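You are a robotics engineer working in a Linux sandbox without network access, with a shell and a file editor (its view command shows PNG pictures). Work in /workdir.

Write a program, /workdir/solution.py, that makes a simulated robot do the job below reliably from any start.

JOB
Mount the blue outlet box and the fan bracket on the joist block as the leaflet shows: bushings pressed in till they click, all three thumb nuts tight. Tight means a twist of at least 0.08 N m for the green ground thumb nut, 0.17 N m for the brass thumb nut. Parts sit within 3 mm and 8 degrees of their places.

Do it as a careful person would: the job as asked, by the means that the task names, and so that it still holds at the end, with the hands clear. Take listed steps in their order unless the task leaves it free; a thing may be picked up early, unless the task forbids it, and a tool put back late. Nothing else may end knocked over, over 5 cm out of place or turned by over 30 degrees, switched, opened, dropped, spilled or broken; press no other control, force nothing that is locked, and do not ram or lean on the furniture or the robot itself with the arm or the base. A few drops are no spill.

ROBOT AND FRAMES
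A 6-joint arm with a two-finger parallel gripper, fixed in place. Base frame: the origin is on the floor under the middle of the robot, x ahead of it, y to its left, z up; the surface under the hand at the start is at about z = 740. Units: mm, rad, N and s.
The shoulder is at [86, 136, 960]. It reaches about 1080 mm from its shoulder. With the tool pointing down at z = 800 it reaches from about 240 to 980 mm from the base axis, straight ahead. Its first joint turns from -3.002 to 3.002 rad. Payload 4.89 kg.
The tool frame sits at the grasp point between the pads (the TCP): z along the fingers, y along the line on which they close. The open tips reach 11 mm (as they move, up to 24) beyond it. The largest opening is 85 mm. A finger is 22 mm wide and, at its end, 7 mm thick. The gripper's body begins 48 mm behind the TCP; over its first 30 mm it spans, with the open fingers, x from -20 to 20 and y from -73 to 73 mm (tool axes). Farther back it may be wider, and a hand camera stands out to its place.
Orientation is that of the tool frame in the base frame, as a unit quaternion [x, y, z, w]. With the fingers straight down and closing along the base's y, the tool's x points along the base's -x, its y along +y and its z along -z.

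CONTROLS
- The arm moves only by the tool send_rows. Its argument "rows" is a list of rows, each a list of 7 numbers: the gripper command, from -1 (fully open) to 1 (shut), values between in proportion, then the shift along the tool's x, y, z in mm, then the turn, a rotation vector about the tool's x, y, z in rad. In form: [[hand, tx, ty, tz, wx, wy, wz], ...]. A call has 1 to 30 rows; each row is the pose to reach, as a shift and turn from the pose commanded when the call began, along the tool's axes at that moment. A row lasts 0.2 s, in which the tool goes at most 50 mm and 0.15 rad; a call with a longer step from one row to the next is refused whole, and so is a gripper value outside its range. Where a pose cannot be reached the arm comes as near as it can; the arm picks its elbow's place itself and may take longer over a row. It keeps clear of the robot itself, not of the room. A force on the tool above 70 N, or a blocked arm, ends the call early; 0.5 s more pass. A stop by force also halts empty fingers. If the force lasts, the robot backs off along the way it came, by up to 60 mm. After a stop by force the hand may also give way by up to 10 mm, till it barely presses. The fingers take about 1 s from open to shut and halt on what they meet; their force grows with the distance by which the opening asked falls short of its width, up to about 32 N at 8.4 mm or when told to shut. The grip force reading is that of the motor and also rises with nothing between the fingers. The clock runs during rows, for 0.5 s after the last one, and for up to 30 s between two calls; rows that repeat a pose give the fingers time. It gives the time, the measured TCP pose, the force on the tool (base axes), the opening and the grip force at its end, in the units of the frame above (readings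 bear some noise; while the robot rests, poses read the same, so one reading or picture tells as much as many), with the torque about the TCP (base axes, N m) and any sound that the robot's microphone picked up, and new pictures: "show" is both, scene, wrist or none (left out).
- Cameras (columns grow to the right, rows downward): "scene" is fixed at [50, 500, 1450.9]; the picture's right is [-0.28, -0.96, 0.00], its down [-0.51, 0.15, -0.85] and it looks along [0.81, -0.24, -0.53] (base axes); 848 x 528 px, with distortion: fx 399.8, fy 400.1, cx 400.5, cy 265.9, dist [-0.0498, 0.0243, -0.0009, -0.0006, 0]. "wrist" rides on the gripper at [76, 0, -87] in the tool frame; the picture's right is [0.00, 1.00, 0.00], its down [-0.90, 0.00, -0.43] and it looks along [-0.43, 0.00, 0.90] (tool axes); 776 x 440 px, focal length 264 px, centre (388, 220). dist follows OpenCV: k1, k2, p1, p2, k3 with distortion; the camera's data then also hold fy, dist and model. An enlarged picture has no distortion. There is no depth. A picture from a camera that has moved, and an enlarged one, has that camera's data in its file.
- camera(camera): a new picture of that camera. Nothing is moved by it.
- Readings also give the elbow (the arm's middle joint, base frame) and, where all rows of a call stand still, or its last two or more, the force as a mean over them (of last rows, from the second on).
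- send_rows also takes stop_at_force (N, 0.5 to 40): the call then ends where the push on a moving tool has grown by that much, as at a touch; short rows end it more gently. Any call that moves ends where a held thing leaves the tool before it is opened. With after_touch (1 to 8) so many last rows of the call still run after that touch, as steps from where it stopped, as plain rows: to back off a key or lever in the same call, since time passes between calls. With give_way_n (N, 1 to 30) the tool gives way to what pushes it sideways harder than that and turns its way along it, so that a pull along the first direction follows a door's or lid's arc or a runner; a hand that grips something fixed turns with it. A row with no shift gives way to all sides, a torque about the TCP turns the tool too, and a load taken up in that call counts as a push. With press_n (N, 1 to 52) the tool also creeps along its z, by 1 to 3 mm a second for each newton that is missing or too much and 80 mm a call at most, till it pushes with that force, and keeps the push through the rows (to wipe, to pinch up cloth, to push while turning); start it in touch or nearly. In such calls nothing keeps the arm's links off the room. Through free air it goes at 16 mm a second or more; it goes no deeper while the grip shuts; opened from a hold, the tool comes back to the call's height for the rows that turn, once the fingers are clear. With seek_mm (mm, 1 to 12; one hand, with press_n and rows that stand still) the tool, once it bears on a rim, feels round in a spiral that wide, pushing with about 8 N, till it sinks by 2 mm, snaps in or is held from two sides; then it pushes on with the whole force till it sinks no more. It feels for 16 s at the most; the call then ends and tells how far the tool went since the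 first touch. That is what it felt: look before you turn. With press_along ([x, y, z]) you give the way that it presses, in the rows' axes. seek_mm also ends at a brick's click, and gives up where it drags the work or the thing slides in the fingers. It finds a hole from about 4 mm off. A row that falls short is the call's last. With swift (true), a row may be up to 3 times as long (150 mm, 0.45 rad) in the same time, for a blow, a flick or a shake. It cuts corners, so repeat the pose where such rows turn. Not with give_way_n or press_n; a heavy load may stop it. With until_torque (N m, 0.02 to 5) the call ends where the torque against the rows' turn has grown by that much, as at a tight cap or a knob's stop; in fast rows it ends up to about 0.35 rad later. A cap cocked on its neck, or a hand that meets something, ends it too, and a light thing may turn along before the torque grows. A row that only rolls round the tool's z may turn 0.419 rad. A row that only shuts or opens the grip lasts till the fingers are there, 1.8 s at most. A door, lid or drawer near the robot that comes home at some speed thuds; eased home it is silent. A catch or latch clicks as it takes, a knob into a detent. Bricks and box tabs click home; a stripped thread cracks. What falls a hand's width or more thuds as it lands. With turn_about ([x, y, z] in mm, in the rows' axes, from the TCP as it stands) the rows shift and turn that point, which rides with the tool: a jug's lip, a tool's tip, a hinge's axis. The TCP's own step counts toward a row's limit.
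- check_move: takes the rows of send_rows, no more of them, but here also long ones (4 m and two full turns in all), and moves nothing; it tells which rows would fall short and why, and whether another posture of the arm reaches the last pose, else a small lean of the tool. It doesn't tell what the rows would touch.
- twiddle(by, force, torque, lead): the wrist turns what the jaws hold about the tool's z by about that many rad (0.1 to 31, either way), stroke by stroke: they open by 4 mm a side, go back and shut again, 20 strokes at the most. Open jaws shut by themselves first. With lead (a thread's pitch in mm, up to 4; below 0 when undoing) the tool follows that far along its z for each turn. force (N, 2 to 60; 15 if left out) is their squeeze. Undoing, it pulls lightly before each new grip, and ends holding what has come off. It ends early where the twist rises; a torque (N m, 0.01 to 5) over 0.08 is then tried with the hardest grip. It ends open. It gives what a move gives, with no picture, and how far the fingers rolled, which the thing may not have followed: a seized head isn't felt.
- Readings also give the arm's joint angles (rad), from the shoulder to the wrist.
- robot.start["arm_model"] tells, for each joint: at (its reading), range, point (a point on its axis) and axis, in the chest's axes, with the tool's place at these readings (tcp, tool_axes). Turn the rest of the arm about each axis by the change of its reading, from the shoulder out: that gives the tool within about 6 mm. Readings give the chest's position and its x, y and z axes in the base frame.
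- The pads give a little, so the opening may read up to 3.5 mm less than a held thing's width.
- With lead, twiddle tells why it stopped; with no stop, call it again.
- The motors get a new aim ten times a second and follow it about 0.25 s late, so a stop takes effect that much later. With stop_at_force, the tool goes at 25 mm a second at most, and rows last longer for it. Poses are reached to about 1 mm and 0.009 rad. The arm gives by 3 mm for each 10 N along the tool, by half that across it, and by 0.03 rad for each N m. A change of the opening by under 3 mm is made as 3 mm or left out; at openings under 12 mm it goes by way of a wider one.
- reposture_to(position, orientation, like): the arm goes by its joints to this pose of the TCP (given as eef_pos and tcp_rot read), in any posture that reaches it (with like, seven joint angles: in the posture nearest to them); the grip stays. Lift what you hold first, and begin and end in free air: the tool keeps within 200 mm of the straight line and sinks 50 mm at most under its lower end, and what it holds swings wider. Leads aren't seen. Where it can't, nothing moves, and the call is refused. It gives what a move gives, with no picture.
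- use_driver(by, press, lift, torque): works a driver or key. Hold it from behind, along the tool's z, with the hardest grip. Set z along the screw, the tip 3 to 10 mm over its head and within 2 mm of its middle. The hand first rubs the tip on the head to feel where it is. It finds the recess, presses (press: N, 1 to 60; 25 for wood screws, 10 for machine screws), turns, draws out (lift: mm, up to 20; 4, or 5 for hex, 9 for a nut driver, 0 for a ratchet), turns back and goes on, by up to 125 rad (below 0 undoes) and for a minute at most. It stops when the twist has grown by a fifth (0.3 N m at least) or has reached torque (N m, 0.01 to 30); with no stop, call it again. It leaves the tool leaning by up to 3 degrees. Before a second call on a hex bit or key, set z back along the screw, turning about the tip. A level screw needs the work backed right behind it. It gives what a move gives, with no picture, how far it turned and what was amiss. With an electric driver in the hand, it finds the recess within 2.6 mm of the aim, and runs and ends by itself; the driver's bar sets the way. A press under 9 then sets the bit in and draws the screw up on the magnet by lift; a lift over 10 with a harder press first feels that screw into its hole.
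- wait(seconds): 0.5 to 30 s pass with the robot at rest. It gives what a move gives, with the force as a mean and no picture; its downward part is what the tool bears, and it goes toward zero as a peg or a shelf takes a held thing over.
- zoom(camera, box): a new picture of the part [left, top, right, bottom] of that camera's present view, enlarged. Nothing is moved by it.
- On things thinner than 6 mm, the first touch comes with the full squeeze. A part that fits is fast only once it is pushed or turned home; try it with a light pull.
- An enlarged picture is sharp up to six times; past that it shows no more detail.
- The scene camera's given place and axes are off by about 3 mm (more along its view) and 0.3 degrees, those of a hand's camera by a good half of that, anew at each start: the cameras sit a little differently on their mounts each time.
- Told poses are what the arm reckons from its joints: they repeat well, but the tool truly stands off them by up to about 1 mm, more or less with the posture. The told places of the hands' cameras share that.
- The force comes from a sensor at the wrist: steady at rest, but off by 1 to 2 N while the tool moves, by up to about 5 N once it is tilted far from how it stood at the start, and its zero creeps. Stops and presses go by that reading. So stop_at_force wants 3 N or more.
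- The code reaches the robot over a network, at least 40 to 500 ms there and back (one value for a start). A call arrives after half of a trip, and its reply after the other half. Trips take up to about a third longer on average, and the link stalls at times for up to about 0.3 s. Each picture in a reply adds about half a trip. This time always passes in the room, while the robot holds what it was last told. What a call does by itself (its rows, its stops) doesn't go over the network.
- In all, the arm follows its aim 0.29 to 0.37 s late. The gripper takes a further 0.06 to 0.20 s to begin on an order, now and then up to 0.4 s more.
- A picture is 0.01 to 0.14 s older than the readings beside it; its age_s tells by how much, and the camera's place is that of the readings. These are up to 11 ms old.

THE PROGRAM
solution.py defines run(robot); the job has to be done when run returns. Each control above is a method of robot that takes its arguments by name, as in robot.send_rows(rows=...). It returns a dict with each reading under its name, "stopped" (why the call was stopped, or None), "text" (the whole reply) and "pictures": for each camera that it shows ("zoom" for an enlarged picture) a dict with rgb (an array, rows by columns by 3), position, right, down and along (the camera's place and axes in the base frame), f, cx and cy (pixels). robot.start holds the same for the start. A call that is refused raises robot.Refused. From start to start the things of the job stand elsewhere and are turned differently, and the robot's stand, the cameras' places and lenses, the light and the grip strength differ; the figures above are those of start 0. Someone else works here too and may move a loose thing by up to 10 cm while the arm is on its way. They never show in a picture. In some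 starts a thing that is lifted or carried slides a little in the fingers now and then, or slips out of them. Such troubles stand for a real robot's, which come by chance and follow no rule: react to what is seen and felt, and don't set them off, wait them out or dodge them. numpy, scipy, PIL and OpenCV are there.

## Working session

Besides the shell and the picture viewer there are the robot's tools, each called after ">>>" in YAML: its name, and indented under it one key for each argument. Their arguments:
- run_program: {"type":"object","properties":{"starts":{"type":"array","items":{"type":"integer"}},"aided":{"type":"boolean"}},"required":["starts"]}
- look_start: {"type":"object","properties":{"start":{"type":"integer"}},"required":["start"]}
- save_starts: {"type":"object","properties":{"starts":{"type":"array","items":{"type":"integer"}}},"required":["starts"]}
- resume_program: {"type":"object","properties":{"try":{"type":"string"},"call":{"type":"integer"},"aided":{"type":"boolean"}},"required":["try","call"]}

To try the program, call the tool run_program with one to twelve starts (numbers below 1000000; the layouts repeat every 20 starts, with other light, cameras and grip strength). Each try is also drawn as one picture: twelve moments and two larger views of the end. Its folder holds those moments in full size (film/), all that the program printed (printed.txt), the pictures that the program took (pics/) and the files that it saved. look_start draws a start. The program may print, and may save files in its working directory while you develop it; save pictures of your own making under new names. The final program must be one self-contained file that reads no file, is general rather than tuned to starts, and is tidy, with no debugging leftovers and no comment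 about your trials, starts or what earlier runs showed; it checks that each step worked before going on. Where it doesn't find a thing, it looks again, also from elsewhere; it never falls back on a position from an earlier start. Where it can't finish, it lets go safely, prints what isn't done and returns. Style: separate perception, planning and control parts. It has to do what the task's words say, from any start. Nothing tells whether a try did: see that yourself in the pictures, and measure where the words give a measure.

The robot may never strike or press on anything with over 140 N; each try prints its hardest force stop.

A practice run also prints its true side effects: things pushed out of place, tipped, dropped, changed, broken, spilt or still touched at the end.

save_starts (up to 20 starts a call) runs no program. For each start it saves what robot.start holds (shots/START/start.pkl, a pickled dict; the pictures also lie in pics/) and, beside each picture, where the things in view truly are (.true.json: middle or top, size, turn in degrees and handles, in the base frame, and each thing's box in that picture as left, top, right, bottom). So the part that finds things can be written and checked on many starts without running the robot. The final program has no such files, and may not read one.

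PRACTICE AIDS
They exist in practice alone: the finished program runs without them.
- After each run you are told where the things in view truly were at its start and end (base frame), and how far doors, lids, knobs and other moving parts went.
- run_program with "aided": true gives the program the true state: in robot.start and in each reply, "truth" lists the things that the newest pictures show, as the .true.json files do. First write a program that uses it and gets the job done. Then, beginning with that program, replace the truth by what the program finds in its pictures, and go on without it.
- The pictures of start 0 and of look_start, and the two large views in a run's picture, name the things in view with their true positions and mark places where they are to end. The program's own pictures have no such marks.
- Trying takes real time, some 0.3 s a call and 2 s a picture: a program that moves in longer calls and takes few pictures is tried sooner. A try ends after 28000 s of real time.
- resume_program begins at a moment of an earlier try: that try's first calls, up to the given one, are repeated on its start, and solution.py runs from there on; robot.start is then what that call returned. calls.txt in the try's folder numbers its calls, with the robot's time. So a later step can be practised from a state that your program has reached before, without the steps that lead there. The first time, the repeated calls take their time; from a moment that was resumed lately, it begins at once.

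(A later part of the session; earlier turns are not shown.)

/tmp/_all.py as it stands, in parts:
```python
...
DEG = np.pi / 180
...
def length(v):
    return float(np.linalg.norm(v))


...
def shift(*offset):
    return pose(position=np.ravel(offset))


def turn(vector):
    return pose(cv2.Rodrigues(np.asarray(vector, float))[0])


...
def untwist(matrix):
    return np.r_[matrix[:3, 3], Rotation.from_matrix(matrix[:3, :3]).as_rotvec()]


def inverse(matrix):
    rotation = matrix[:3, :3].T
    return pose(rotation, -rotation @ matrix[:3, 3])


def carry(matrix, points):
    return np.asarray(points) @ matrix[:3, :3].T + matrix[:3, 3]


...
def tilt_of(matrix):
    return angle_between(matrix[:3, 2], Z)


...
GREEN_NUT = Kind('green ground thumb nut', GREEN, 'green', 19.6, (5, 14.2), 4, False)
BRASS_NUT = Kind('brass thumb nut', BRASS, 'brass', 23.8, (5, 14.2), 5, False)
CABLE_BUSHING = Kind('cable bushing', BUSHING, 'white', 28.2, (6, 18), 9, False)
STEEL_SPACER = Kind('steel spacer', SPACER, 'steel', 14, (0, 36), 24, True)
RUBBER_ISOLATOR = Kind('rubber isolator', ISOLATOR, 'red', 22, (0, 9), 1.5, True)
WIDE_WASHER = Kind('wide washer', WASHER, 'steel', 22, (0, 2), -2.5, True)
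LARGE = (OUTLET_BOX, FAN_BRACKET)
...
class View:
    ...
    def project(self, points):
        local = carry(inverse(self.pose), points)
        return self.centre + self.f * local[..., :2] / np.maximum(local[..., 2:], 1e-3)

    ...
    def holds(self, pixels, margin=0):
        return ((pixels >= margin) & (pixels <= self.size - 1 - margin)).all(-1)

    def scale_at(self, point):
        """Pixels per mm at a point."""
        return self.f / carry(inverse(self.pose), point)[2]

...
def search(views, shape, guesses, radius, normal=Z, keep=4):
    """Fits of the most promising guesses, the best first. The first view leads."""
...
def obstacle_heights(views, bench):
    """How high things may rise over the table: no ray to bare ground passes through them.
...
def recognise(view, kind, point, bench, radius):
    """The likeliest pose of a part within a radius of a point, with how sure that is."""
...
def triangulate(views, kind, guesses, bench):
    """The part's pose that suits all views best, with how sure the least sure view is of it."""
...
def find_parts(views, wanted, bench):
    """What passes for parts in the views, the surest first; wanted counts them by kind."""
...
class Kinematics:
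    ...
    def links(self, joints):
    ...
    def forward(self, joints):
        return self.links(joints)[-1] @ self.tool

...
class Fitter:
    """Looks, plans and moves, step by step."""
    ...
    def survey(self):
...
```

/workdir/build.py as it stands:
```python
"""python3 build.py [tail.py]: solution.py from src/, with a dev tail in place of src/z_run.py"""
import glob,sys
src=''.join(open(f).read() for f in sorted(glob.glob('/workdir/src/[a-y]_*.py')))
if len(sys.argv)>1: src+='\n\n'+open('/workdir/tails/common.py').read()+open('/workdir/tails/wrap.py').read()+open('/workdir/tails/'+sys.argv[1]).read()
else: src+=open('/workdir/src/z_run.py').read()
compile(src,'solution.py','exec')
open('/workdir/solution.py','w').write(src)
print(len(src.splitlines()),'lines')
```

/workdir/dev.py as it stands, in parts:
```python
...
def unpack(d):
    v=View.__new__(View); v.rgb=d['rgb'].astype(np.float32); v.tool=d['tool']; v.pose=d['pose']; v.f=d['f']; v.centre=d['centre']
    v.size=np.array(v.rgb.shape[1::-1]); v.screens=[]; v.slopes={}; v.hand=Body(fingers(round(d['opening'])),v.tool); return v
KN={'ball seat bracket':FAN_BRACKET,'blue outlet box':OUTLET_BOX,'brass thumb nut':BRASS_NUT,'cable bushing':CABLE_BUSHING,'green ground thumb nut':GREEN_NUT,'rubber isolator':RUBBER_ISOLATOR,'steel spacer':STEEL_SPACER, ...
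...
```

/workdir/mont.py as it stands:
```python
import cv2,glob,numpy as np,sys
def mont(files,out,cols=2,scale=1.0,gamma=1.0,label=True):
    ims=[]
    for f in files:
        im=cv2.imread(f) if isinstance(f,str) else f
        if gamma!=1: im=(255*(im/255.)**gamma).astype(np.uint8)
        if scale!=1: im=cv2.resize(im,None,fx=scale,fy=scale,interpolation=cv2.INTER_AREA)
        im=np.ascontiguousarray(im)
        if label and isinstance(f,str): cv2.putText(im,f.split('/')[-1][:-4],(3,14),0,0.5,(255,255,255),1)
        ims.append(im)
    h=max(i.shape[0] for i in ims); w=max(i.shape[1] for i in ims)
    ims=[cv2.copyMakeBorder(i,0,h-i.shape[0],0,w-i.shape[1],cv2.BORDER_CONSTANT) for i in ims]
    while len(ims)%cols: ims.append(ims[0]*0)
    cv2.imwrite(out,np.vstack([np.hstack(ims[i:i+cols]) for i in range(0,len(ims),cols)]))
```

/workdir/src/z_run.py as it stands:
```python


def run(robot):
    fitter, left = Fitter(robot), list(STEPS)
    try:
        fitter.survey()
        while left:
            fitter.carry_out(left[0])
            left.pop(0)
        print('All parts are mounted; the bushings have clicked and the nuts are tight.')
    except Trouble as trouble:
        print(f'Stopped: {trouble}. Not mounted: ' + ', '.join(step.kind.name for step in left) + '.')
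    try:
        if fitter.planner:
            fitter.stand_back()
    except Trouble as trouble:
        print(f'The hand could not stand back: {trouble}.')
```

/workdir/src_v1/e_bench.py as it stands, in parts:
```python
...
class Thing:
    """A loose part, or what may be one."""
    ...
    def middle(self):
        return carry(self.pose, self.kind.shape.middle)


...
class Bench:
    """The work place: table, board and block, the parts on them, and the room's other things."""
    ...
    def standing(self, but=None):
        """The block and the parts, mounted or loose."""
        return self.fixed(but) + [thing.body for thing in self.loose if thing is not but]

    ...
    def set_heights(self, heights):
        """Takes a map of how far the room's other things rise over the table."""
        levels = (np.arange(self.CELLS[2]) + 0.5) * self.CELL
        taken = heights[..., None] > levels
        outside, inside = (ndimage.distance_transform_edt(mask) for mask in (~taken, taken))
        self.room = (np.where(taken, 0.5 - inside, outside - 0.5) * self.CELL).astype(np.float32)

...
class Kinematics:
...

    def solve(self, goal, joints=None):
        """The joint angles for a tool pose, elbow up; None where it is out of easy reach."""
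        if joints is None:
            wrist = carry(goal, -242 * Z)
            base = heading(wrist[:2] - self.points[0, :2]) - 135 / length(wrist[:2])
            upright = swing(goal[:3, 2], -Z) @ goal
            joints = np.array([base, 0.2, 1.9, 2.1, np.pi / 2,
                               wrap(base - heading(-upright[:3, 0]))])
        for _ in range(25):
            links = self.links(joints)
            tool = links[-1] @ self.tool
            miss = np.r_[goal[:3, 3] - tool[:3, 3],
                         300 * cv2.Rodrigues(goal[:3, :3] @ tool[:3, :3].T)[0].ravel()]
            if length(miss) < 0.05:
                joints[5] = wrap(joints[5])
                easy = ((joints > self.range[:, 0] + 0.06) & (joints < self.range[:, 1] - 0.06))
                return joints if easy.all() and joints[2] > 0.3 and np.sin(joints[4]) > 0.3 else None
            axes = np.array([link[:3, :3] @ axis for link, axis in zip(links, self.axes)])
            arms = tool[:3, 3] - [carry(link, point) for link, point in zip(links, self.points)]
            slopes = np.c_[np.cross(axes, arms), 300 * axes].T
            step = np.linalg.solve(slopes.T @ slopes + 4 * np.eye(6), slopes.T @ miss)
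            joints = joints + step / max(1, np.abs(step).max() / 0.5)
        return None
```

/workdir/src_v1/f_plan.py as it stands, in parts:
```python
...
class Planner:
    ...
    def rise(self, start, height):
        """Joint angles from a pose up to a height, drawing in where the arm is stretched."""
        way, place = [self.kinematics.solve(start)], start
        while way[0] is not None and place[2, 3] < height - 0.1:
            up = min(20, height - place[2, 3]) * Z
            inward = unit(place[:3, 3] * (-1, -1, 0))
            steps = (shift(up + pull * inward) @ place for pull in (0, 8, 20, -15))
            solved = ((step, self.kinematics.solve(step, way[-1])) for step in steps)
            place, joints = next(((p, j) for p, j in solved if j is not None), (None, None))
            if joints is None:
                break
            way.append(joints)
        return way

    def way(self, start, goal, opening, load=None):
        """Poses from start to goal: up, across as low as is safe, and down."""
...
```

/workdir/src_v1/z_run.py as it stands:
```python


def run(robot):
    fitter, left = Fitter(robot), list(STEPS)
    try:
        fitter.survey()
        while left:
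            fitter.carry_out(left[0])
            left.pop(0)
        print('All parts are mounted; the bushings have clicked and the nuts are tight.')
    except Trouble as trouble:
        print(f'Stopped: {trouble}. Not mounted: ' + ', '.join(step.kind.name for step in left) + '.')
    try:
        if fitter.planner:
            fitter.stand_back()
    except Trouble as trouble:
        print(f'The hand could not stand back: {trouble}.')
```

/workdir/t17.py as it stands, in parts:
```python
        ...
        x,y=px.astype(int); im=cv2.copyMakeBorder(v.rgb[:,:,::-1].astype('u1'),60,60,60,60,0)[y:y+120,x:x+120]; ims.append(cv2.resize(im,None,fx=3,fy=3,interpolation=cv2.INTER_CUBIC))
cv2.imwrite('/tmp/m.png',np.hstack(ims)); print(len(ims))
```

>>> run_program:
  starts: [71]
  aided: true

```text
start 71: the program ran to its end; ended at 22 s after 7 calls; force stops 0; side effects: none; picture: runs/023_start71/film.png
truly, at the start (base frame, mm): blue outlet box middle [315.0, 629.0, 768.0], turned -45.0 degrees; steel spacer middle [143.0, 601.0, 767.0], turned -151.0 degrees; rubber isolator middle [470.0, 594.0, 749.0], turned 156.0 degrees; wide washer middle [600.0, 288.0, 759.0], turned -45.0 degrees; steel spacer middle [164.0, 469.0, 758.0], turned 85.0 degrees; rubber isolator middle [644.0, 169.0, 753.0], turned 25.0 degrees; wide washer middle [557.0, 246.0, 759.0], turned -45.0 degrees; ball seat bracket middle [655.0, 337.0, 774.0], turned -45.0 degrees; green ground thumb nut middle [177.0, 559.0, 756.0], turned -135.0 degrees; cable bushing middle [178.0, 684.0, 758.0], turned 65.0 degrees; brass thumb nut middle [646.0, 243.0, 756.0], turned 135.0 degrees; cable bushing middle [331.0, 797.0, 749.0], turned -112.0 degrees; brass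 thumb nut middle [603.0, 200.0, 756.0], turned 135.0 degrees; blue plug middle [822.0, 103.0, 746.0], turned -136.0 degrees; green plug middle [847.0, 129.0, 746.0], turned -136.0 degrees
truly, at the end (base frame, mm): blue outlet box middle [315.0, 629.0, 768.0], turned -45.0 degrees; steel spacer middle [143.0, 601.0, 767.0], turned -151.0 degrees; rubber isolator middle [470.0, 594.0, 749.0], turned 156.0 degrees; wide washer middle [600.0, 288.0, 759.0], turned -45.0 degrees; steel spacer middle [164.0, 469.0, 758.0], turned 85.0 degrees; rubber isolator middle [644.0, 169.0, 753.0], turned 25.0 degrees; wide washer middle [557.0, 246.0, 759.0], turned -45.0 degrees; ball seat bracket middle [655.0, 337.0, 774.0], turned -45.0 degrees; green ground thumb nut middle [177.0, 559.0, 756.0], turned -135.0 degrees; cable bushing middle [178.0, 684.0, 758.0], turned 65.0 degrees; brass thumb nut middle [646.0, 243.0, 756.0], turned 135.0 degrees; cable bushing middle [331.0, 797.0, 749.0], turned -112.0 degrees; brass thumb nut middle [603.0, 200.0, 756.0], turned 135.0 degrees; joist block middle [416.0, 430.0, 803.0], turned -45.0 degrees; grey kit board middle [433.0, 448.0, 751.0], turned -45.0 degrees
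the arm did not get where it was sent [[  0.71  -0.71   0.   416.19]
 [  0.71   0.71   0.   429.27]
 [  0.     0.     1.   795.97]
 [  0.     0.     0.     1.  ]]
time_s: 21.4
eef_pos: [266.5, 288.8, 1122.2]
tcp_rot: [-0.381, 0.922, 0.025, 0.063]
force: [-0.4, -0.3, 0.3]
torque: [0.02, -0.07, 0.0]
opening: 85.2
finger_force: 0.0
joint angles: [0.539, -0.482, 0.0, 2.023, 1.672, 1.539, -0.241]
elbow: [-112.8, -95.1, 1337.0]
out of reach, approached as far as the arm can: row 11 (row 11: the arm would meet the robot's body; short by 3.0 mm and 0.0 rad)
joints allow a turn about the tool's z of: [3.142, -2.793]
chest position: [-0.1, -0.0, 960.1]
chest axes: [[1.0, 0.0001, 0.0], [-0.0001, 1.0, 0.0], [0.0, 0.0, 1.0]]
from [-0.28 -0.24  1.85  1.69  1.45 -1.06]
[ 494.93   57.34 1121.94] [-0.25 -0.24  1.86  1.69  1.45 -1.03] [-0.25 -0.24  1.86  1.69  1.45 -1.03]
[ 485.64   79.65 1122.6 ] [-0.2  -0.26  1.87  1.69  1.46 -0.98] [-0.2  -0.26  1.87  1.69  1.46 -0.98]
[ 469.34  112.03 1123.43] [-0.12 -0.28  1.88  1.69  1.47 -0.9 ] [-0.12 -0.28  1.88  1.69  1.47 -0.9 ]
[ 450.31  142.89 1124.05] [-0.04 -0.31  1.9   1.68  1.48 -0.82] [-0.04 -0.31  1.9   1.68  1.48 -0.82]
[ 428.64  171.96 1124.46] [ 0.05 -0.33  1.92  1.68  1.48 -0.73] [ 0.05 -0.33  1.92  1.68  1.48 -0.73]
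[ 404.46  198.97 1124.63] [ 0.13 -0.36  1.94  1.68  1.49 -0.65] [ 0.13 -0.36  1.94  1.68  1.49 -0.65]
[ 377.89  223.65 1124.56] [ 0.22 -0.38  1.96  1.68  1.5  -0.57] [ 0.22 -0.38  1.96  1.68  1.5  -0.57]
[ 349.14  245.74 1124.23] [ 0.3  -0.41  1.97  1.68  1.51 -0.48] [ 0.3  -0.41  1.97  1.68  1.51 -0.48]
[ 318.41  264.97 1123.64] [ 0.39 -0.44  1.99  1.68  1.52 -0.39] [ 0.39 -0.44  1.99  1.68  1.52 -0.39]
[ 285.95  281.1  1122.76] [ 0.49 -0.47  2.01  1.67  1.53 -0.3 ] [ 0.49 -0.47  2.01  1.67  1.53 -0.3 ]
[ 263.48  290.   1122.  ] [ 0.55 -0.49  2.02  1.67  1.54 -0.23] [ 0.55 -0.49  2.02  1.67  1.54 -0.23]
[ 252.05  293.89 1121.58] [ 0.58 -0.5   2.03  1.67  1.54 -0.2 ] [ 0.58 -0.5   2.03  1.67  1.54 -0.2 ]
[ 252.05  293.89 1121.58] [ 0.58 -0.5   2.03  1.67  1.54 -0.2 ] [ 0.58 -0.5   2.03  1.67  1.54 -0.2 ]
[[-2.97  2.97]
 [-1.66  1.95]
 [ 0.03  2.86]
 [-1.15  4.76]
 [-2.97  2.97]
 [-3.05  3.05]]
```

```bash
cd /workdir && cat runs/023_start71/printed.txt | cut -c1-600
```

```text
the arm did not get where it was sent [[  0.71  -0.71   0.   416.19]
 [  0.71   0.71   0.   429.27]
 [  0.     0.     1.   795.97]
 [  0.     0.     0.     1.  ]]
time_s: 21.4
eef_pos: [266.5, 288.8, 1122.2]
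tcp_rot: [-0.381, 0.922, 0.025, 0.063]
force: [-0.4, -0.3, 0.3]
torque: [0.02, -0.07, 0.0]
opening: 85.2
finger_force: 0.0
joint angles: [0.539, -0.482, 0.0, 2.023, 1.672, 1.539, -0.241]
elbow: [-112.8, -95.1, 1337.0]
out of reach, approached as far as the arm can: row 11 (row 11: the arm would meet the robot's body; short by 3.0 mm and 0.0 rad)
joints allow a turn about the tool's z of: [3.142, -2.793]
chest position: [-0.1, -0.0, 960.1]
chest axes: [[1.0, 0.0001, 0.0], [-0.0001, 1.0, 0.0], [0.0, 0.0, 1.0]]
from [-0.28 -0.24  1.85  1.69  1.45 -1.06]
[ 494.93   57.34 1121.94] [-0.25 -0.24  1.86  1.69  1.45 -1.03] [-0.25 -0.24  1.86  1.69  1.45 -1.03]
[ 485.64   79.65 1122.6 ] [-0.2  -0.26  1.87  1.69  1.46 -0.98] [-0.2  -0.26  1.87  1.69  1.46 -0.98]
[ 469.34  112.03 1123.43] [-0.12 -0.28  1.88  1.69  1.47 -0.9 ] [-0.12 -0.28  1.88  1.69  1.47 -0.9 ]
[ 450.31  142.89 1124.05] [-0.04 -0.31  1.9   1.68  1.48 -0.82] [-0.04 -0.31  1.9   1.68  1.48 -0.82]
[ 428.64  171.96 1124.46] [ 0.05 -0.33  1.92  1.68  1.48 -0.73] [ 0.05 -0.33  1.92  1.68  1.48 -0.73]
[ 404.46  198.97 1124.63] [ 0.13 -0.36  1.94  1.68  1.49 -0.65] [ 0.13 -0.36  1.94  1.68  1.49 -0.65]
[ 377.89  223.65 1124.56] [ 0.22 -0.38  1.96  1.68  1.5  -0.57] [ 0.22 -0.38  1.96  1.68  1.5  -0.57]
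[ 349.14  245.74 1124.23] [ 0.3  -0.41  1.97  1.68  1.51 -0.48] [ 0.3  -0.41  1.97  1.68  1.51 -0.48]
[ 318.41  264.97 1123.64] [ 0.39 -0.44  1.99  1.68  1.52 -0.39] [ 0.39 -0.44  1.99  1.68  1.52 -0.39]
[ 285.95  281.1  1122.76] [ 0.49 -0.47  2.01  1.67  1.53 -0.3 ] [ 0.49 -0.47  2.01  1.67  1.53 -0.3 ]
[ 263.48  290.   1122.  ] [ 0.55 -0.49  2.02  1.67  1.54 -0.23] [ 0.55 -0.49  2.02  1.67  1.54 -0.23]
[ 252.05  293.89 1121.58] [ 0.58 -0.5   2.03  1.67  1.54 -0.2 ] [ 0.58 -0.5   2.03  1.67  1.54 -0.2 ]
[ 252.05  293.89 1121.58] [ 0.58 -0.5   2.03  1.67  1.54 -0.2 ] [ 0.58 -0.5   2.03  1.67  1.54 -0.2 ]
[[-2.97  2.97]
 [-1.66  1.95]
 [ 0.03  2.86]
 [-1.15  4.76]
 [-2.97  2.97]
 [-3.05  3.05]]
```

```bash
cd /workdir && ls runs/023_start71/film; python3 - <<'EOF'
import pickle
s=pickle.load(open('shots/11/start.pkl','rb'))
print({k:v for k,v in s.items() if k not in('pictures','text')})
s=pickle.load(open('shots/0/start.pkl','rb'))
print(s['arm_model'])
import glob
for n in range(20):
    s=pickle.load(open(f'shots/{n}/start.pkl','rb')); print(n,s['arm_model']['point'][0],s['chest position'],s['joint angles'])
EOF
```

```text
00_0s.png
01_0s.png
02_7s.png
03_7s.png
04_7s.png
05_15s.png
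06_15s.png
07_21s.png
08_21s.png
09_21s.png
10_22s.png
11_22s.png
{'stopped': None, 'time_s': 0.0, 'eef_pos': [351.4, 366.9, 1085.4], 'tcp_rot': [0.001, 1.0, 0.0, 0.0], 'force': [0.0, 0.0, 0.0], 'torque': [0.0, 0.0, 0.0], 'opening': 85.2, 'finger_force': 0.0, 'joint angles': [0.609, -0.093, 0.0, 1.806, 1.714, 1.571, 0.611], 'elbow': [24.1, -17.0, 1383.2], 'chest position': [-0.0, -0.1, 959.9], 'chest axes': [[1.0, 0.0, 0.0], [0.0, 1.0, 0.0], [0.0, 0.0, 1.0]], 'arm_model': {'at': [0.60947, -0.0925, 0.0, 1.80624, 1.71444, 1.57115, 0.61034], 'range': [[-2.96706, 2.96706], [-1.65806, 1.95477], [0.0, 0.0], [0.03491, 2.86234], [-1.15192, 4.76475], [-2.96706, 2.96706], [-3.05433, 3.05433]], 'point': [[60.0, 0.0, 0.0], [-19.0, 113.2, 0.0], [-19.0, 113.2, 0.0], [23.8, -16.7, 423.2], [342.0, 205.4, 367.3], [269.3, 309.5, 367.3], [351.3, 366.8, 267.4]], 'axis': [[0.0, 0.0, 1.0], [-0.5724, 0.8199, 0.0], [0.0, 0.0, 0.0], [-0.5724, 0.8199, 0.0], [0.5724, -0.8199, 0.0], [-0.8199, -0.5724, -0.0006], [0.0006, 0.0001, -1.0]], 'slides': [False, False, False, False, False, False, False], 'tcp': [351.4, 366.8, 125.3], 'tool_axes': [[-1.0, 0.0009, -0.0006], [0.0009, 1.0, 0.0001], [0.0006, 0.0001, -1.0]]}}
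{'at': [-0.18605, -0.01693, 0.0, 1.69838, 1.68477, 1.57062, -0.18623], 'range': [[-2.96706, 2.96706], [-1.65806, 1.95477], [0.0, 0.0], [0.03491, 2.86234], [-1.15192, 4.76475], [-2.96706, 2.96706], [-3.05433, 3.05433]], 'point': [[60.0, 0.0, 0.0], [85.5, 135.6, 0.0], [85.5, 135.6, 0.0], [54.2, 8.2, 424.9], [437.1, -63.9, 381.6], [460.6, 60.9, 381.6], [559.2, 42.4, 282.0]], 'axis': [[0.0, 0.0, 1.0], [0.185, 0.9827, 0.0], [0.0, 0.0, 0.0], [0.185, 0.9827, 0.0], [-0.185, -0.9827, 0.0], [-0.9827, 0.185, -0.0033], [0.0033, -0.0005, -1.0]], 'slides': [False, False, False, False, False, False, False], 'tcp': [559.7, 42.3, 139.9], 'tool_axes': [[-1.0, -0.0001, -0.0033], [-0.0001, 1.0, -0.0005], [0.0033, -0.0005, -1.0]]}
0 [60.0, 0.0, 0.0] [-0.0, 0.1, 960.0] [-0.187, -0.017, 0.0, 1.698, 1.684, 1.571, -0.187]
1 [60.0, 0.0, 0.0] [0.1, 0.0, 960.1] [-0.173, 0.147, 0.0, 1.566, 1.712, 1.571, -0.173]
2 [60.0, 0.0, 0.0] [0.0, -0.0, 960.0] [-0.103, 0.075, 0.0, 1.637, 1.709, 1.574, -0.103]
3 [60.0, 0.0, 0.0] [-0.1, -0.1, 959.7] [-1.417, 0.141, 0.0, 1.653, 1.794, 1.571, -1.417]
4 [60.0, 0.0, 0.0] [-0.1, -0.1, 959.9] [-0.614, 0.058, 0.0, 1.709, 1.766, 1.571, -0.614]
5 [60.0, 0.0, 0.0] [0.0, 0.1, 960.1] [0.049, 0.021, 0.0, 1.838, 1.857, 1.567, 0.051]
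6 [60.0, 0.0, 0.0] [0.3, -0.3, 960.0] [-0.941, 0.012, 0.0, 1.915, 1.927, 1.569, -0.942]
7 [60.0, 0.0, 0.0] [0.1, 0.1, 960.0] [-0.368, -0.012, 0.0, 1.733, 1.723, 1.571, -0.368]
8 [60.0, 0.0, 0.0] [0.1, 0.0, 960.1] [-1.501, 0.272, 0.0, 1.546, 1.82, 1.573, -1.499]
9 [60.0, 0.0, 0.0] [-0.0, 0.0, 959.8] [-0.672, 0.101, 0.0, 1.826, 1.929, 1.571, -0.672]
10 [60.0, 0.0, 0.0] [0.1, -0.1, 960.0] [0.122, -0.328, 0.0, 1.943, 1.614, 1.571, 0.122]
11 [60.0, 0.0, 0.0] [-0.0, -0.1, 959.9] [0.609, -0.093, 0.0, 1.806, 1.714, 1.571, 0.611]
12 [60.0, 0.0, 0.0] [0.1, 0.1, 960.0] [-0.74, -0.232, 0.0, 1.925, 1.695, 1.573, -0.742]
13 [60.0, 0.0, 0.0] [-0.1, -0.1, 959.9] [-1.157, -0.264, 0.0, 2.135, 1.871, 1.571, -1.155]
14 [60.0, 0.0, 0.0] [-0.2, 0.0, 959.9] [-0.035, 0.068, 0.0, 1.653, 1.721, 1.571, -0.035]
15 [60.0, 0.0, 0.0] [-0.1, -0.1, 959.9] [-1.183, -0.002, 0.0, 1.756, 1.756, 1.569, -1.185]
16 [60.0, 0.0, 0.0] [0.1, -0.0, 960.2] [-1.539, -0.091, 0.0, 1.827, 1.737, 1.571, -1.545]
17 [60.0, 0.0, 0.0] [0.0, -0.1, 960.1] [-1.201, -0.18, 0.0, 2.023, 1.845, 1.573, -1.204]
18 [60.0, 0.0, 0.0] [0.1, -0.1, 959.9] [-0.667, 0.12, 0.0, 1.731, 1.852, 1.573, -0.667]
19 [60.0, 0.0, 0.0] [0.0, -0.0, 959.9] [-0.148, 0.145, 0.0, 1.539, 1.684, 1.571, -0.147]
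```

View /workdir/runs/023_start71/film.png

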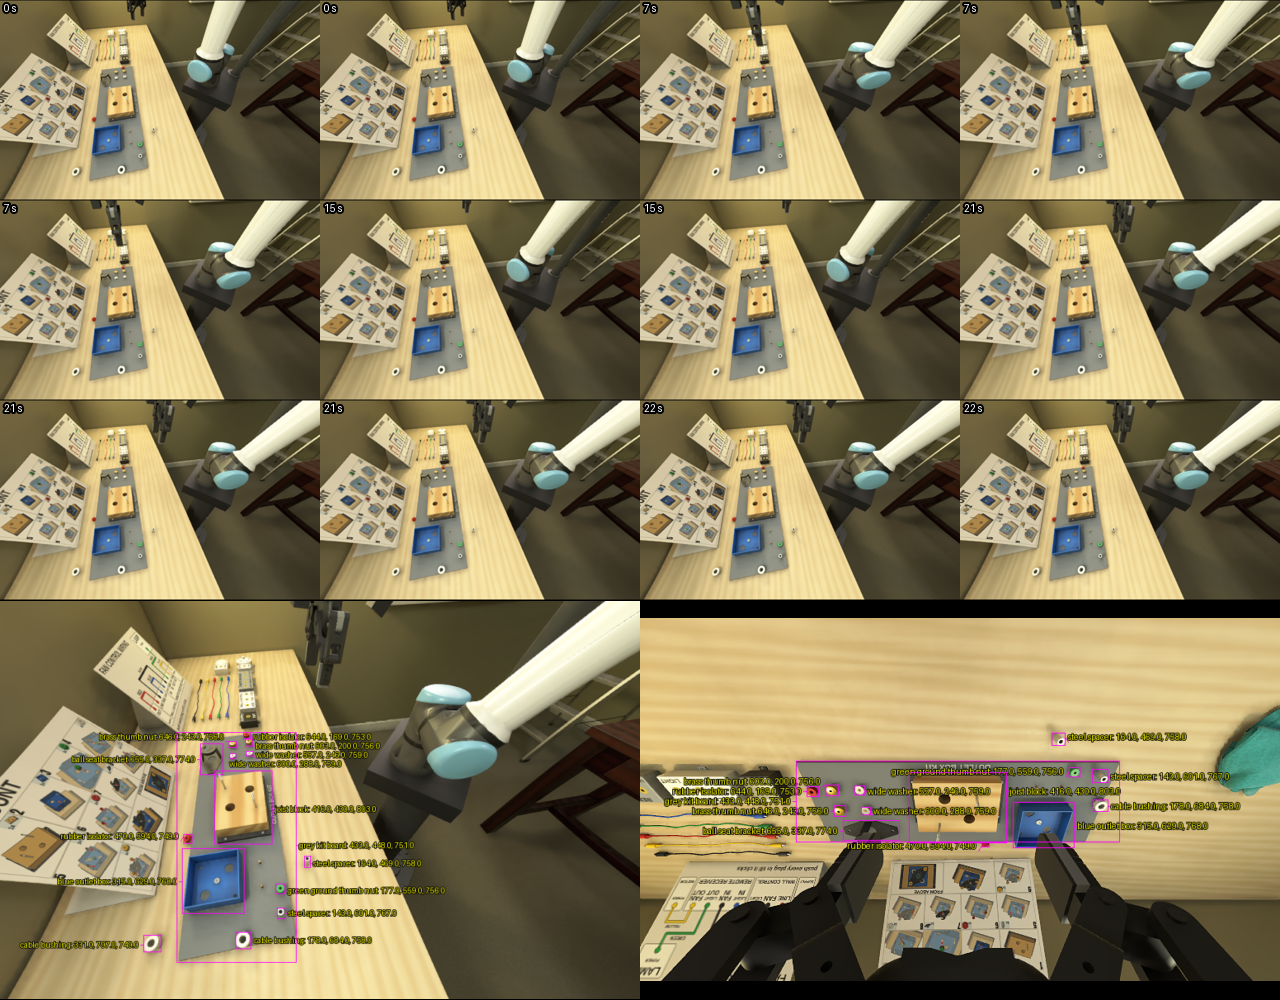

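```bash
cd /workdir && cat > tails/dbg.py <<'EOF'
import re
def run(robot):
    F=Fitter(robot); K=F.kinematics; here=F.arm.pose; print('scene',robot.start['pictures']['scene']['position'])
    j0=np.array(robot.start['joint angles'])[K.used]
    for base in np.arange(-2.2,1.7,0.2):
        js=[np.array([base,0.0,1.8,1.8,np.pi/2,0])]+[np.array([base,q,1.8-q*0.7,1.8+q*0.3,np.pi/2,0]) for q in np.arange(-0.1,-1.0,-0.04)]
        js=list(np.linspace(j0,js[0],7)[1:-1])+js
        rows=[[-1,*untwist(inverse(here)@K.forward(j)).tolist()] for j in js]
        try: t=robot.check_move(rows=rows)['text']
        except robot.Refused as e: print('refused',e); continue
        m=re.search(r'row (\d+): ([^;]*)',t)
        if m:
            j=js[int(m[1])-1]; print(f'{base:.1f} q2 {j[1]:.2f} elbow',carry(K.links(j)[1],K.points[2]).round(),'tcp r',round(length(K.forward(j)[:2,3]-(60,0))),m[2][:50])
        else: print(f'{base:.1f} free',t[:80] if base<-2.1 else '')
EOF
python3 build.py dbg.py
```

```text
2049 lines
```

>>> run_program:
  starts: [71,64]
  aided: true

```text
start 71: the program ran to its end; ended at 7 s after 20 calls; force stops 0; side effects: none; picture: runs/024_start71/film.png
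truly, at the start (base frame, mm): blue outlet box middle [315.0, 629.0, 768.0], turned -45.0 degrees; steel spacer middle [143.0, 601.0, 767.0], turned -151.0 degrees; rubber isolator middle [470.0, 594.0, 749.0], turned 156.0 degrees; wide washer middle [600.0, 288.0, 759.0], turned -45.0 degrees; steel spacer middle [164.0, 469.0, 758.0], turned 85.0 degrees; rubber isolator middle [644.0, 169.0, 753.0], turned 25.0 degrees; wide washer middle [557.0, 246.0, 759.0], turned -45.0 degrees; ball seat bracket middle [655.0, 337.0, 774.0], turned -45.0 degrees; green ground thumb nut middle [177.0, 559.0, 756.0], turned -135.0 degrees; cable bushing middle [178.0, 684.0, 758.0], turned 65.0 degrees; brass thumb nut middle [646.0, 243.0, 756.0], turned 135.0 degrees; cable bushing middle [331.0, 797.0, 749.0], turned -112.0 degrees; brass thumb nut middle [603.0, 200.0, 756.0], turned 135.0 degrees; blue plug middle [822.0, 103.0, 746.0], turned -136.0 degrees; green plug middle [847.0, 129.0, 746.0], turned -136.0 degrees
truly, at the end (base frame, mm): blue outlet box middle [315.0, 629.0, 768.0], turned -45.0 degrees; steel spacer middle [143.0, 601.0, 767.0], turned -151.0 degrees; rubber isolator middle [470.0, 594.0, 749.0], turned 156.0 degrees; wide washer middle [600.0, 288.0, 759.0], turned -45.0 degrees; steel spacer middle [164.0, 469.0, 758.0], turned 85.0 degrees; rubber isolator middle [644.0, 169.0, 753.0], turned 25.0 degrees; wide washer middle [557.0, 246.0, 759.0], turned -45.0 degrees; ball seat bracket middle [655.0, 337.0, 774.0], turned -45.0 degrees; green ground thumb nut middle [177.0, 559.0, 756.0], turned -135.0 degrees; cable bushing middle [178.0, 684.0, 758.0], turned 65.0 degrees; brass thumb nut middle [646.0, 243.0, 756.0], turned 135.0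 degrees; cable bushing middle [331.0, 797.0, 749.0], turned -112.0 degrees; brass thumb nut middle [603.0, 200.0, 756.0], turned 135.0 degrees; blue plug middle [822.0, 103.0, 746.0], turned -136.0 degrees; green plug middle [847.0, 129.0, 746.0], turned -136.0 degrees
scene [  50.   650.  1290.9]
-2.2 q2 0.00 elbow [  66.   -4. 1385.] tcp r 500 the arm would meet the robot's body
-2.0 q2 -0.10 elbow [  84.   36. 1383.] tcp r 462 the arm would meet the robot's body
-1.8 free 
-1.6 free 
-1.4 free 
-1.2 free 
-1.0 free 
-0.8 free 
-0.6 free 
-0.4 free 
-0.2 free 
0.0 free 
0.2 free 
0.4 free 
0.6 q2 -0.42 elbow [ -87.  -92. 1348.] tcp r 344 the arm would meet the robot's body
0.8 q2 -0.34 elbow [ -44.  -97. 1361.] tcp r 372 the arm would meet the robot's body
1.0 q2 -0.30 elbow [ -14. -102. 1366.] tcp r 387 the arm would meet the robot's body
1.2 q2 -0.30 elbow [   8. -115. 1366.] tcp r 387 the arm would meet the robot's body
1.4 q2 -0.26 elbow [  34. -106. 1371.] tcp r 401 the arm would meet the robot's body
1.6 q2 -0.18 elbow [  55.  -76. 1378.] tcp r 431 the arm would meet the robot's body

start 64: the program ran to its end; ended at 4 s after 20 calls; force stops 0; side effects: none; picture: runs/024_start64/film.png
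truly, at the start (base frame, mm): blue outlet box middle [703.0, 64.0, 768.0], turned 92.0 degrees; steel spacer middle [482.0, -270.0, 747.0], turned -93.0 degrees; rubber isolator middle [735.0, -95.0, 753.0], turned -173.0 degrees; wide washer middle [628.0, -420.0, 759.0], turned -90.0 degrees; steel spacer middle [568.0, 106.0, 767.0], turned -151.0 degrees; rubber isolator middle [702.0, -312.0, 753.0], turned -36.0 degrees; wide washer middle [568.0, -420.0, 759.0], turned -90.0 degrees; ball seat bracket middle [701.0, -425.0, 774.0], turned -90.0 degrees; green ground thumb nut middle [595.0, 187.0, 749.0], turned 177.0 degrees; cable bushing middle [764.0, 237.0, 749.0], turned 119.0 degrees; brass thumb nut middle [628.0, -485.0, 756.0], turned 90.0 degrees; cable bushing middle [533.0, 206.0, 749.0], turned 27.0 degrees; brass thumb nut middle [568.0, -485.0, 756.0], turned 90.0 degrees; joist block middle [598.0, -190.0, 803.0], turned -90.0 degrees; grey kit board middle [623.0, -190.0, 751.0], turned -90.0 degrees
truly, at the end (base frame, mm): blue outlet box middle [703.0, 64.0, 768.0], turned 92.0 degrees; steel spacer middle [482.0, -270.0, 747.0], turned -93.0 degrees; rubber isolator middle [735.0, -95.0, 753.0], turned -173.0 degrees; wide washer middle [628.0, -420.0, 759.0], turned -90.0 degrees; steel spacer middle [568.0, 106.0, 767.0], turned -151.0 degrees; rubber isolator middle [702.0, -312.0, 753.0], turned -36.0 degrees; wide washer middle [568.0, -420.0, 759.0], turned -90.0 degrees; ball seat bracket middle [701.0, -425.0, 774.0], turned -90.0 degrees; green ground thumb nut middle [595.0, 187.0, 749.0], turned 177.0 degrees; cable bushing middle [764.0, 237.0, 749.0], turned 119.0 degrees; brass thumb nut middle [628.0, -485.0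, 756.0], turned 90.0 degrees; cable bushing middle [533.0, 206.0, 749.0], turned 27.0 degrees; brass thumb nut middle [568.0, -485.0, 756.0], turned 90.0 degrees; joist block middle [598.0, -190.0, 803.0], turned -90.0 degrees; grey kit board middle [623.0, -190.0, 751.0], turned -90.0 degrees
scene [ 400.   650.  1450.9]
-2.2 q2 0.00 elbow [  66.   -4. 1385.] tcp r 500 the arm would meet the robot's body
-2.0 q2 -0.10 elbow [  84.   36. 1383.] tcp r 462 the arm would meet the robot's body
-1.8 free 
-1.6 free 
-1.4 free 
-1.2 free 
-1.0 free 
-0.8 free 
-0.6 free 
-0.4 free 
-0.2 free 
0.0 free 
0.2 free 
0.4 free 
0.6 q2 -0.42 elbow [ -87.  -92. 1348.] tcp r 344 the arm would meet the robot's body
0.8 q2 -0.34 elbow [ -44.  -97. 1361.] tcp r 372 the arm would meet the robot's body
1.0 q2 -0.30 elbow [ -14. -102. 1366.] tcp r 387 the arm would meet the robot's body
1.2 q2 -0.30 elbow [   8. -114. 1366.] tcp r 387 the arm would meet the robot's body
1.4 q2 -0.26 elbow [  34. -106. 1371.] tcp r 401 the arm would meet the robot's body
1.6 q2 -0.18 elbow [  55.  -76. 1378.] tcp r 431 the arm would meet the robot's body
```

```bash
cd /workdir && python3 - <<'EOF'
p='src/e_bench.py'; s=open(p).read()
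s=s.replace('''    def solve(self, goal, joints=None):
        """The joint angles for a tool pose, elbow up; None where it is out of easy reach."""
''','''    def leeway(self, joints):
        """How far (rad) the joints are from their ends, from singular postures and from the mast.

        The mast stands behind the base; the upper arm meets it when it leans back on the left.
        """
        base, shoulder, elbow, _, wrist, _ = joints
        return min(*(joints - self.range[:, 0]), *(self.range[:, 1] - joints), elbow - 0.24,
                   np.sin(wrist) - 0.24, shoulder + 0.5 - 0.2 * base, base + 1.95)

    def solve(self, goal, joints=None, leeway=0.06):
        """The joint angles for a tool pose, elbow up; None where it is out of easy reach."""
''')
s=s.replace('''                easy = ((joints > self.range[:, 0] + 0.06) & (joints < self.range[:, 1] - 0.06))
                return joints if easy.all() and joints[2] > 0.3 and np.sin(joints[4]) > 0.3 else None
''','''                return joints if self.leeway(joints) > leeway else None
''')
open(p,'w').write(s)
p='src/f_plan.py'; s=open(p).read()
s=s.replace('''        way, place = [self.kinematics.solve(start)], start
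''','''        way, place = [self.kinematics.solve(start, leeway=-np.inf)], start
''')
s=s.replace('''            solved = ((step, self.kinematics.solve(step, way[-1])) for step in steps)
''','''            leeway = min(0.06, self.kinematics.leeway(way[-1]) - 0.005)
            solved = ((step, self.kinematics.solve(step, way[-1], leeway)) for step in steps)
''')
open(p,'w').write(s)
EOF
cat > bench_lib.py <<'EOF'
import os; os.environ['OMP_NUM_THREADS']='1'; os.environ['OPENBLAS_NUM_THREADS']='1'
exec(open('/workdir/dev.py').read())
cv2.setNumThreads(1)
from multiprocessing import Pool
RUNS={int(f.split('start')[1].split('/')[0]):os.path.dirname(f) for f in sorted(glob.glob('/workdir/runs/0[2-9]*/parts.pkl'))}
def tthing(t): return Thing(KN[t['name']],shift(t['centre'])@turn(t['yaw']*DEG*Z)@shift(-KN[t['name']].shape.middle))
def load(s,heights=True):
    D=pickle.load(open(RUNS[s]+'/survey.pkl','rb')); B=Bench(D['block']); B.grey=D['grey']
    T=[tthing(t) for t in D['truth']]; return D,B,T
EOF
cat > b_survey.py <<'EOF'
exec(open('/workdir/bench_lib.py').read())
def one(s):
    D,B,T=load(s); C=[unpack(d) for d in D['close']]; W=[unpack(d) for d in D['wide']]; t0=time.time()
    B.set_heights(obstacle_heights(W,B)); L=find_parts(W,{k:1 for k in LARGE},B); t1=time.time()
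    B.loose=[next((x for x in L if x.kind is t.kind and length(x.middle-t.middle)<15),t) for t in T if t.kind in LARGE]; B.set_heights(obstacle_heights(W,B))
    S=find_parts(C,{GREEN_NUT:1,BRASS_NUT:2,RUBBER_ISOLATOR:2,CABLE_BUSHING:2,WIDE_WASHER:2,STEEL_SPACER:2},B)
    out=f'{s} {t1-t0:.0f}+{time.time()-t1:.0f}s '; nm=lambda k:k.name.split()[-1][:4] if 'nut' not in k.name else k.name[:5]; used=[]
    for t,tt in zip(T,D['truth']):
        m=[f for f in L+S if f.kind is t.kind and length(f.middle-t.middle)<(15 if t.kind in LARGE else 9)]; used+=m
        if not m: out+=f"MISS:{nm(t.kind)}{t.middle.round().astype(int)}T{tt.get('tilt',0)} "
        elif m[0].sureness<0.6 or length(m[0].middle-t.middle)>5: out+=f"{nm(t.kind)}T{tt.get('tilt',0)}={m[0].sureness:.2f}/{length(m[0].middle-t.middle):.0f} "
    bad=[f for f in L+S if f not in used]
    out+='| false '+' '.join(f'{nm(f.kind)}{f.sureness:.2f}'+(str(f.middle[:2].round().astype(int)) if f.sureness>0.5 else '') for f in bad[:6])+(f' +{len(bad)-6}' if len(bad)>6 else '')
    return out
if __name__=='__main__':
    with Pool(2) as p:
        for o in p.imap(one,[int(a) for a in sys.argv[1:]] or sorted(RUNS)): print(o,flush=True)
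EOF
cat > b_inspect.py <<'EOF'
exec(open('/workdir/bench_lib.py').read())
nm=lambda k:k.name.split()[-1][:4] if 'nut' not in k.name else k.name[:5]
def cases(s):
    D,B,T=load(s); B.loose=T
    for i,(thing,(t,aim,views)) in enumerate(zip(T,pickle.load(open(RUNS[s]+'/parts.pkl','rb')))):
        if len(views)<2: print('NOVIEW',s,t['name']); continue
        now=[x for x in views[0][1] if x.get('name')==t['name'] and length(np.subtract(x['centre'],t['centre']))<3]
        V=[unpack(d) for d,_ in views]
        for v in V: v.screens=B.standing(thing)
        if now: yield i,B,thing,t,aim,V
def measure(V,kind,aim,B):
    G=[]
    for v in V:
        seen=recognise(v,kind,aim,B,16); G.append(seen.pose)
        if seen.sureness>0.5: aim=seen.middle
    return triangulate(V,kind,G,B)
def one(s):
    out=[]
    for i,B,thing,t,aim,V in cases(s):
        if ONLY and not any(o in t['name'] for o in ONLY): continue
        for a,b in ([(0,1)] if len(V)<6 else [(0,1),(2,3),(4,5)]):
            r=measure([V[a],V[b]],thing.kind,aim,B); tl=tilt_of(r.pose)/DEG; e=r.middle-thing.middle
            out.append((s,i,(a,b),nm(thing.kind),t.get('tilt',0),tl,e,r.sureness))
    return out
ONLY=sys.argv[1:]
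if __name__=='__main__':
    with Pool(2) as p: R=[r for o in p.map(one,sorted(RUNS),1) for r in o]
    for s,i,ab,n,tt,tl,e,su in R:
        if length(e)>2.2 or su<0.55 or abs(tt-tl)>5: print(s,i,ab,n,'tilt',tt,round(tl),'err',e.round(1),f'sure {su:.2f}')
    for n in sorted({r[3] for r in R}):
        su=np.array([r[7] for r in R if r[3]==n]); print(n,len(su),'sure',np.percentile(su,[0,10,50]),'err',np.percentile([length(r[6]) for r in R if r[3]==n],[50,90]))
EOF
time python3 b_inspect.py
```

```text
62 9 (2, 3) bush tilt 37 37 err [-0.2  0.3  0.6] sure 0.32
65 1 (0, 1) spac tilt 90 75 err [-3.2 -2.4  4.8] sure 0.28
66 10 (2, 3) bush tilt 90 90 err [-0.   0.4  0.7] sure 0.44
69 4 (0, 1) spac tilt 90 90 err [ 0.4  0.2 -0.1] sure 0.46
69 4 (4, 5) spac tilt 90 87 err [ 2.8 12.  -0.1] sure 0.10
73 1 (0, 1) spac tilt 0 0 err [ 0.4  0.3 -0.6] sure 0.51
74 4 (0, 1) spac tilt 0 0 err [0.  0.4 0.2] sure 0.32
75 1 (0, 1) spac tilt 0 0 err [-0.6  0.2  0. ] sure 0.45
75 7 (0, 1) brac tilt 5 5 err [-0.9 -0.1 -0.2] sure 0.51
75 9 (2, 3) bush tilt 90 90 err [-0.4 -0.3 -0.3] sure 0.45
75 9 (4, 5) bush tilt 90 89 err [-0.6 -0.6 -0.4] sure 0.53
77 7 (0, 1) brac tilt 11 11 err [ 0.1 -0.4  0.5] sure 0.50
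77 11 (2, 3) bush tilt 90 91 err [ 1.1  0.  -0.1] sure 0.47
box 19 sure [0.78 0.8  0.84] err [0.53 1.1 ]
brac 19 sure [0.5  0.55 0.64] err [0.64 1.41]
brass 38 sure [0.7  0.72 0.75] err [1.04 1.38]
bush 46 sure [0.32 0.55 0.69] err [0.75 1.3 ]
green 21 sure [0.61 0.7  0.86] err [0.76 0.98]
isol 50 sure [0.7  0.84 0.92] err [0.79 1.39]
spac 44 sure [0.1  0.47 0.81] err [0.73 1.2 ]
wash 38 sure [0.62 0.85 0.87] err [0.61 1.25]
real	3m37.513s
user	6m48.903s
sys	0m6.326s
```

```bash
cd /workdir && time python3 b_survey.py
```

```text
60 19+15s | false brac0.50 spac0.53[ 559 -457] spac0.50[454 148] spac0.49 spac0.48 spac0.40 +5
61 20+18s MISS:spac[745  32 758]T0 | false brac0.33 spac0.56[ 509 -459] spac0.54[ 722 -433] spac0.49 spac0.48 spac0.44 +13
62 15+20s spacT0=0.77/7 | false spac0.64[ 462 -138] isol0.56[ 675 -707] spac0.54[ 508 -408] spac0.50 spac0.47 spac0.46 +4
63 9+15s | false spac0.51[ 470 -659] isol0.45 spac0.39 brass0.39 wash0.36 spac0.35 +4
64 7+18s spacT90=0.55/1 | false spac0.61[ 513 -210] green0.52[ 688 -698] spac0.52[ 511 -124] spac0.51[ 560 -408] spac0.44 spac0.43 +7
65 11+16s MISS:spac[583 194 747]T90 bushT0=0.78/6 | false spac0.64[ 462 -139] spac0.59[ 462 -183] spac0.55[578 187] spac0.51[ 509 -409] spac0.49 spac0.49 +13
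66 13+27s MISS:spac[926 100 758]T0 | false spac0.69[1012 -396] spac0.64[ 562 -138] spac0.60[ 562 -210] spac0.54[ 609 -409] spac0.52[ 562 -183] spac0.49 +9
67 18+24s | false spac0.89[553 239] spac0.65[ 463 -261] spac0.51[ 509 -459] spac0.48 spac0.47 bush0.47 +15
68 13+19s | false spac0.66[ 668 -212] spac0.63[ 463 -334] spac0.55[ 510 -559] spac0.54[ 462 -361] spac0.49 spac0.46 +8
69 10+21s spacT90=0.45/3 | false spac0.65[ 535 -258] spac0.64[ 590 -203] spac0.57[ 612 -181] spac0.55[ 459 -401] spac0.54[ 567 -226] spac0.54[ 816 -266] +12
70 10+14s | false spac0.53[673 -76] spac0.45 spac0.45 spac0.43 wash0.39 spac0.37 +5
72 17+15s bracT13=0.59/2 | false spac0.60[ 462 -310] spac0.53[ 510 -508] spac0.39 spac0.38 spac0.38 spac0.38 +7
73 18+16s MISS:spac[768 -50 758]T0 | false brac0.36 spac0.62[ 596 -155] spac0.54[ 509 -508] spac0.50[ 862 -512] spac0.48 spac0.47 +6
74 19+17s MISS:spac[ 437 -204  758]T0 bracT0=0.59/10 | false spac0.54[ 461 -260] spac0.53[ 472 -829] spac0.52[673 -81] wash0.46 spac0.45 spac0.44 +8
75 16+25s spacT0=0.57/1 bracT5=0.58/2 bushT90=0.58/3 | false brac0.33 spac0.61[461 -88] spac0.58[ 461 -132] spac0.58[ 508 -357] spac0.53[ 460 -160] spac0.49 +9
76 12+18s MISS:spac[461  49 767]T0 MISS:wash[ 578 -470  759]T0 spacT0=0.77/6 | false wash0.75[460  44] spac0.65[ 645 -120] spac0.62[ 509 -459] spac0.57[ 898 -481] spac0.50[ 493 -769] spac0.50[ 471 -710] +14
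77 17+27s MISS:spac[832   9 758]T0 bracT11=0.47/1 bushT90=0.50/1 | false brac0.31 spac0.56[ 463 -233] spac0.55[ 462 -260] spac0.52[ 463 -173] spac0.48 spac0.46 +9
78 12+22s | false spac0.63[ 512 -239] spac0.61[ 512 -310] spac0.57[ 559 -508] spac0.43 spac0.38 spac0.35 +6
79 14+18s | false spac0.64[ 512 -309] isol0.54[ 750 -476] spac0.53[ 559 -508] spac0.49 spac0.46 spac0.46 +8
real	5m35.186s
user	10m27.382s
sys	0m5.984s
```

```bash
cd /workdir && cat > t20.py <<'EOF'
exec(open('/workdir/bench_lib.py').read())
rows=[]
for s in sorted(RUNS):
    D,B,T=load(s); C=[unpack(d) for d in D['close']]; row=[]
    for t in T:
        if t.kind is STEEL_SPACER:
            vs=sorted([v for v in C if v.holds(v.project(t.middle),12)],key=lambda v:length(v.project(t.middle)-v.size/2))[:2]
            for k in range(2):
                if k<len(vs):
                    v=vs[k]; x,y=v.project(t.middle).astype(int); im=cv2.copyMakeBorder(v.rgb[:,:,::-1].astype('u1'),42,42,42,42,0)[y:y+84,x:x+84]; im=cv2.resize(im,None,fx=2,fy=2,interpolation=cv2.INTER_CUBIC)
                    im=(255*(im/255.)**0.8).astype('u1'); cv2.putText(im,f'{s} {v.scale_at(t.middle):.1f}',(2,12),0,0.45,(255,255,255))
                else: im=np.zeros((168,168,3),'u1')
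                row.append(im)
    rows.append(np.hstack(row))
rows+=[0*rows[0]]*(len(rows)%2)
cv2.imwrite('/tmp/m.png',np.vstack([np.hstack(rows[i:i+2]) for i in range(0,len(rows),2)]))
EOF
python3 t20.py
```

```text
(no output)
```

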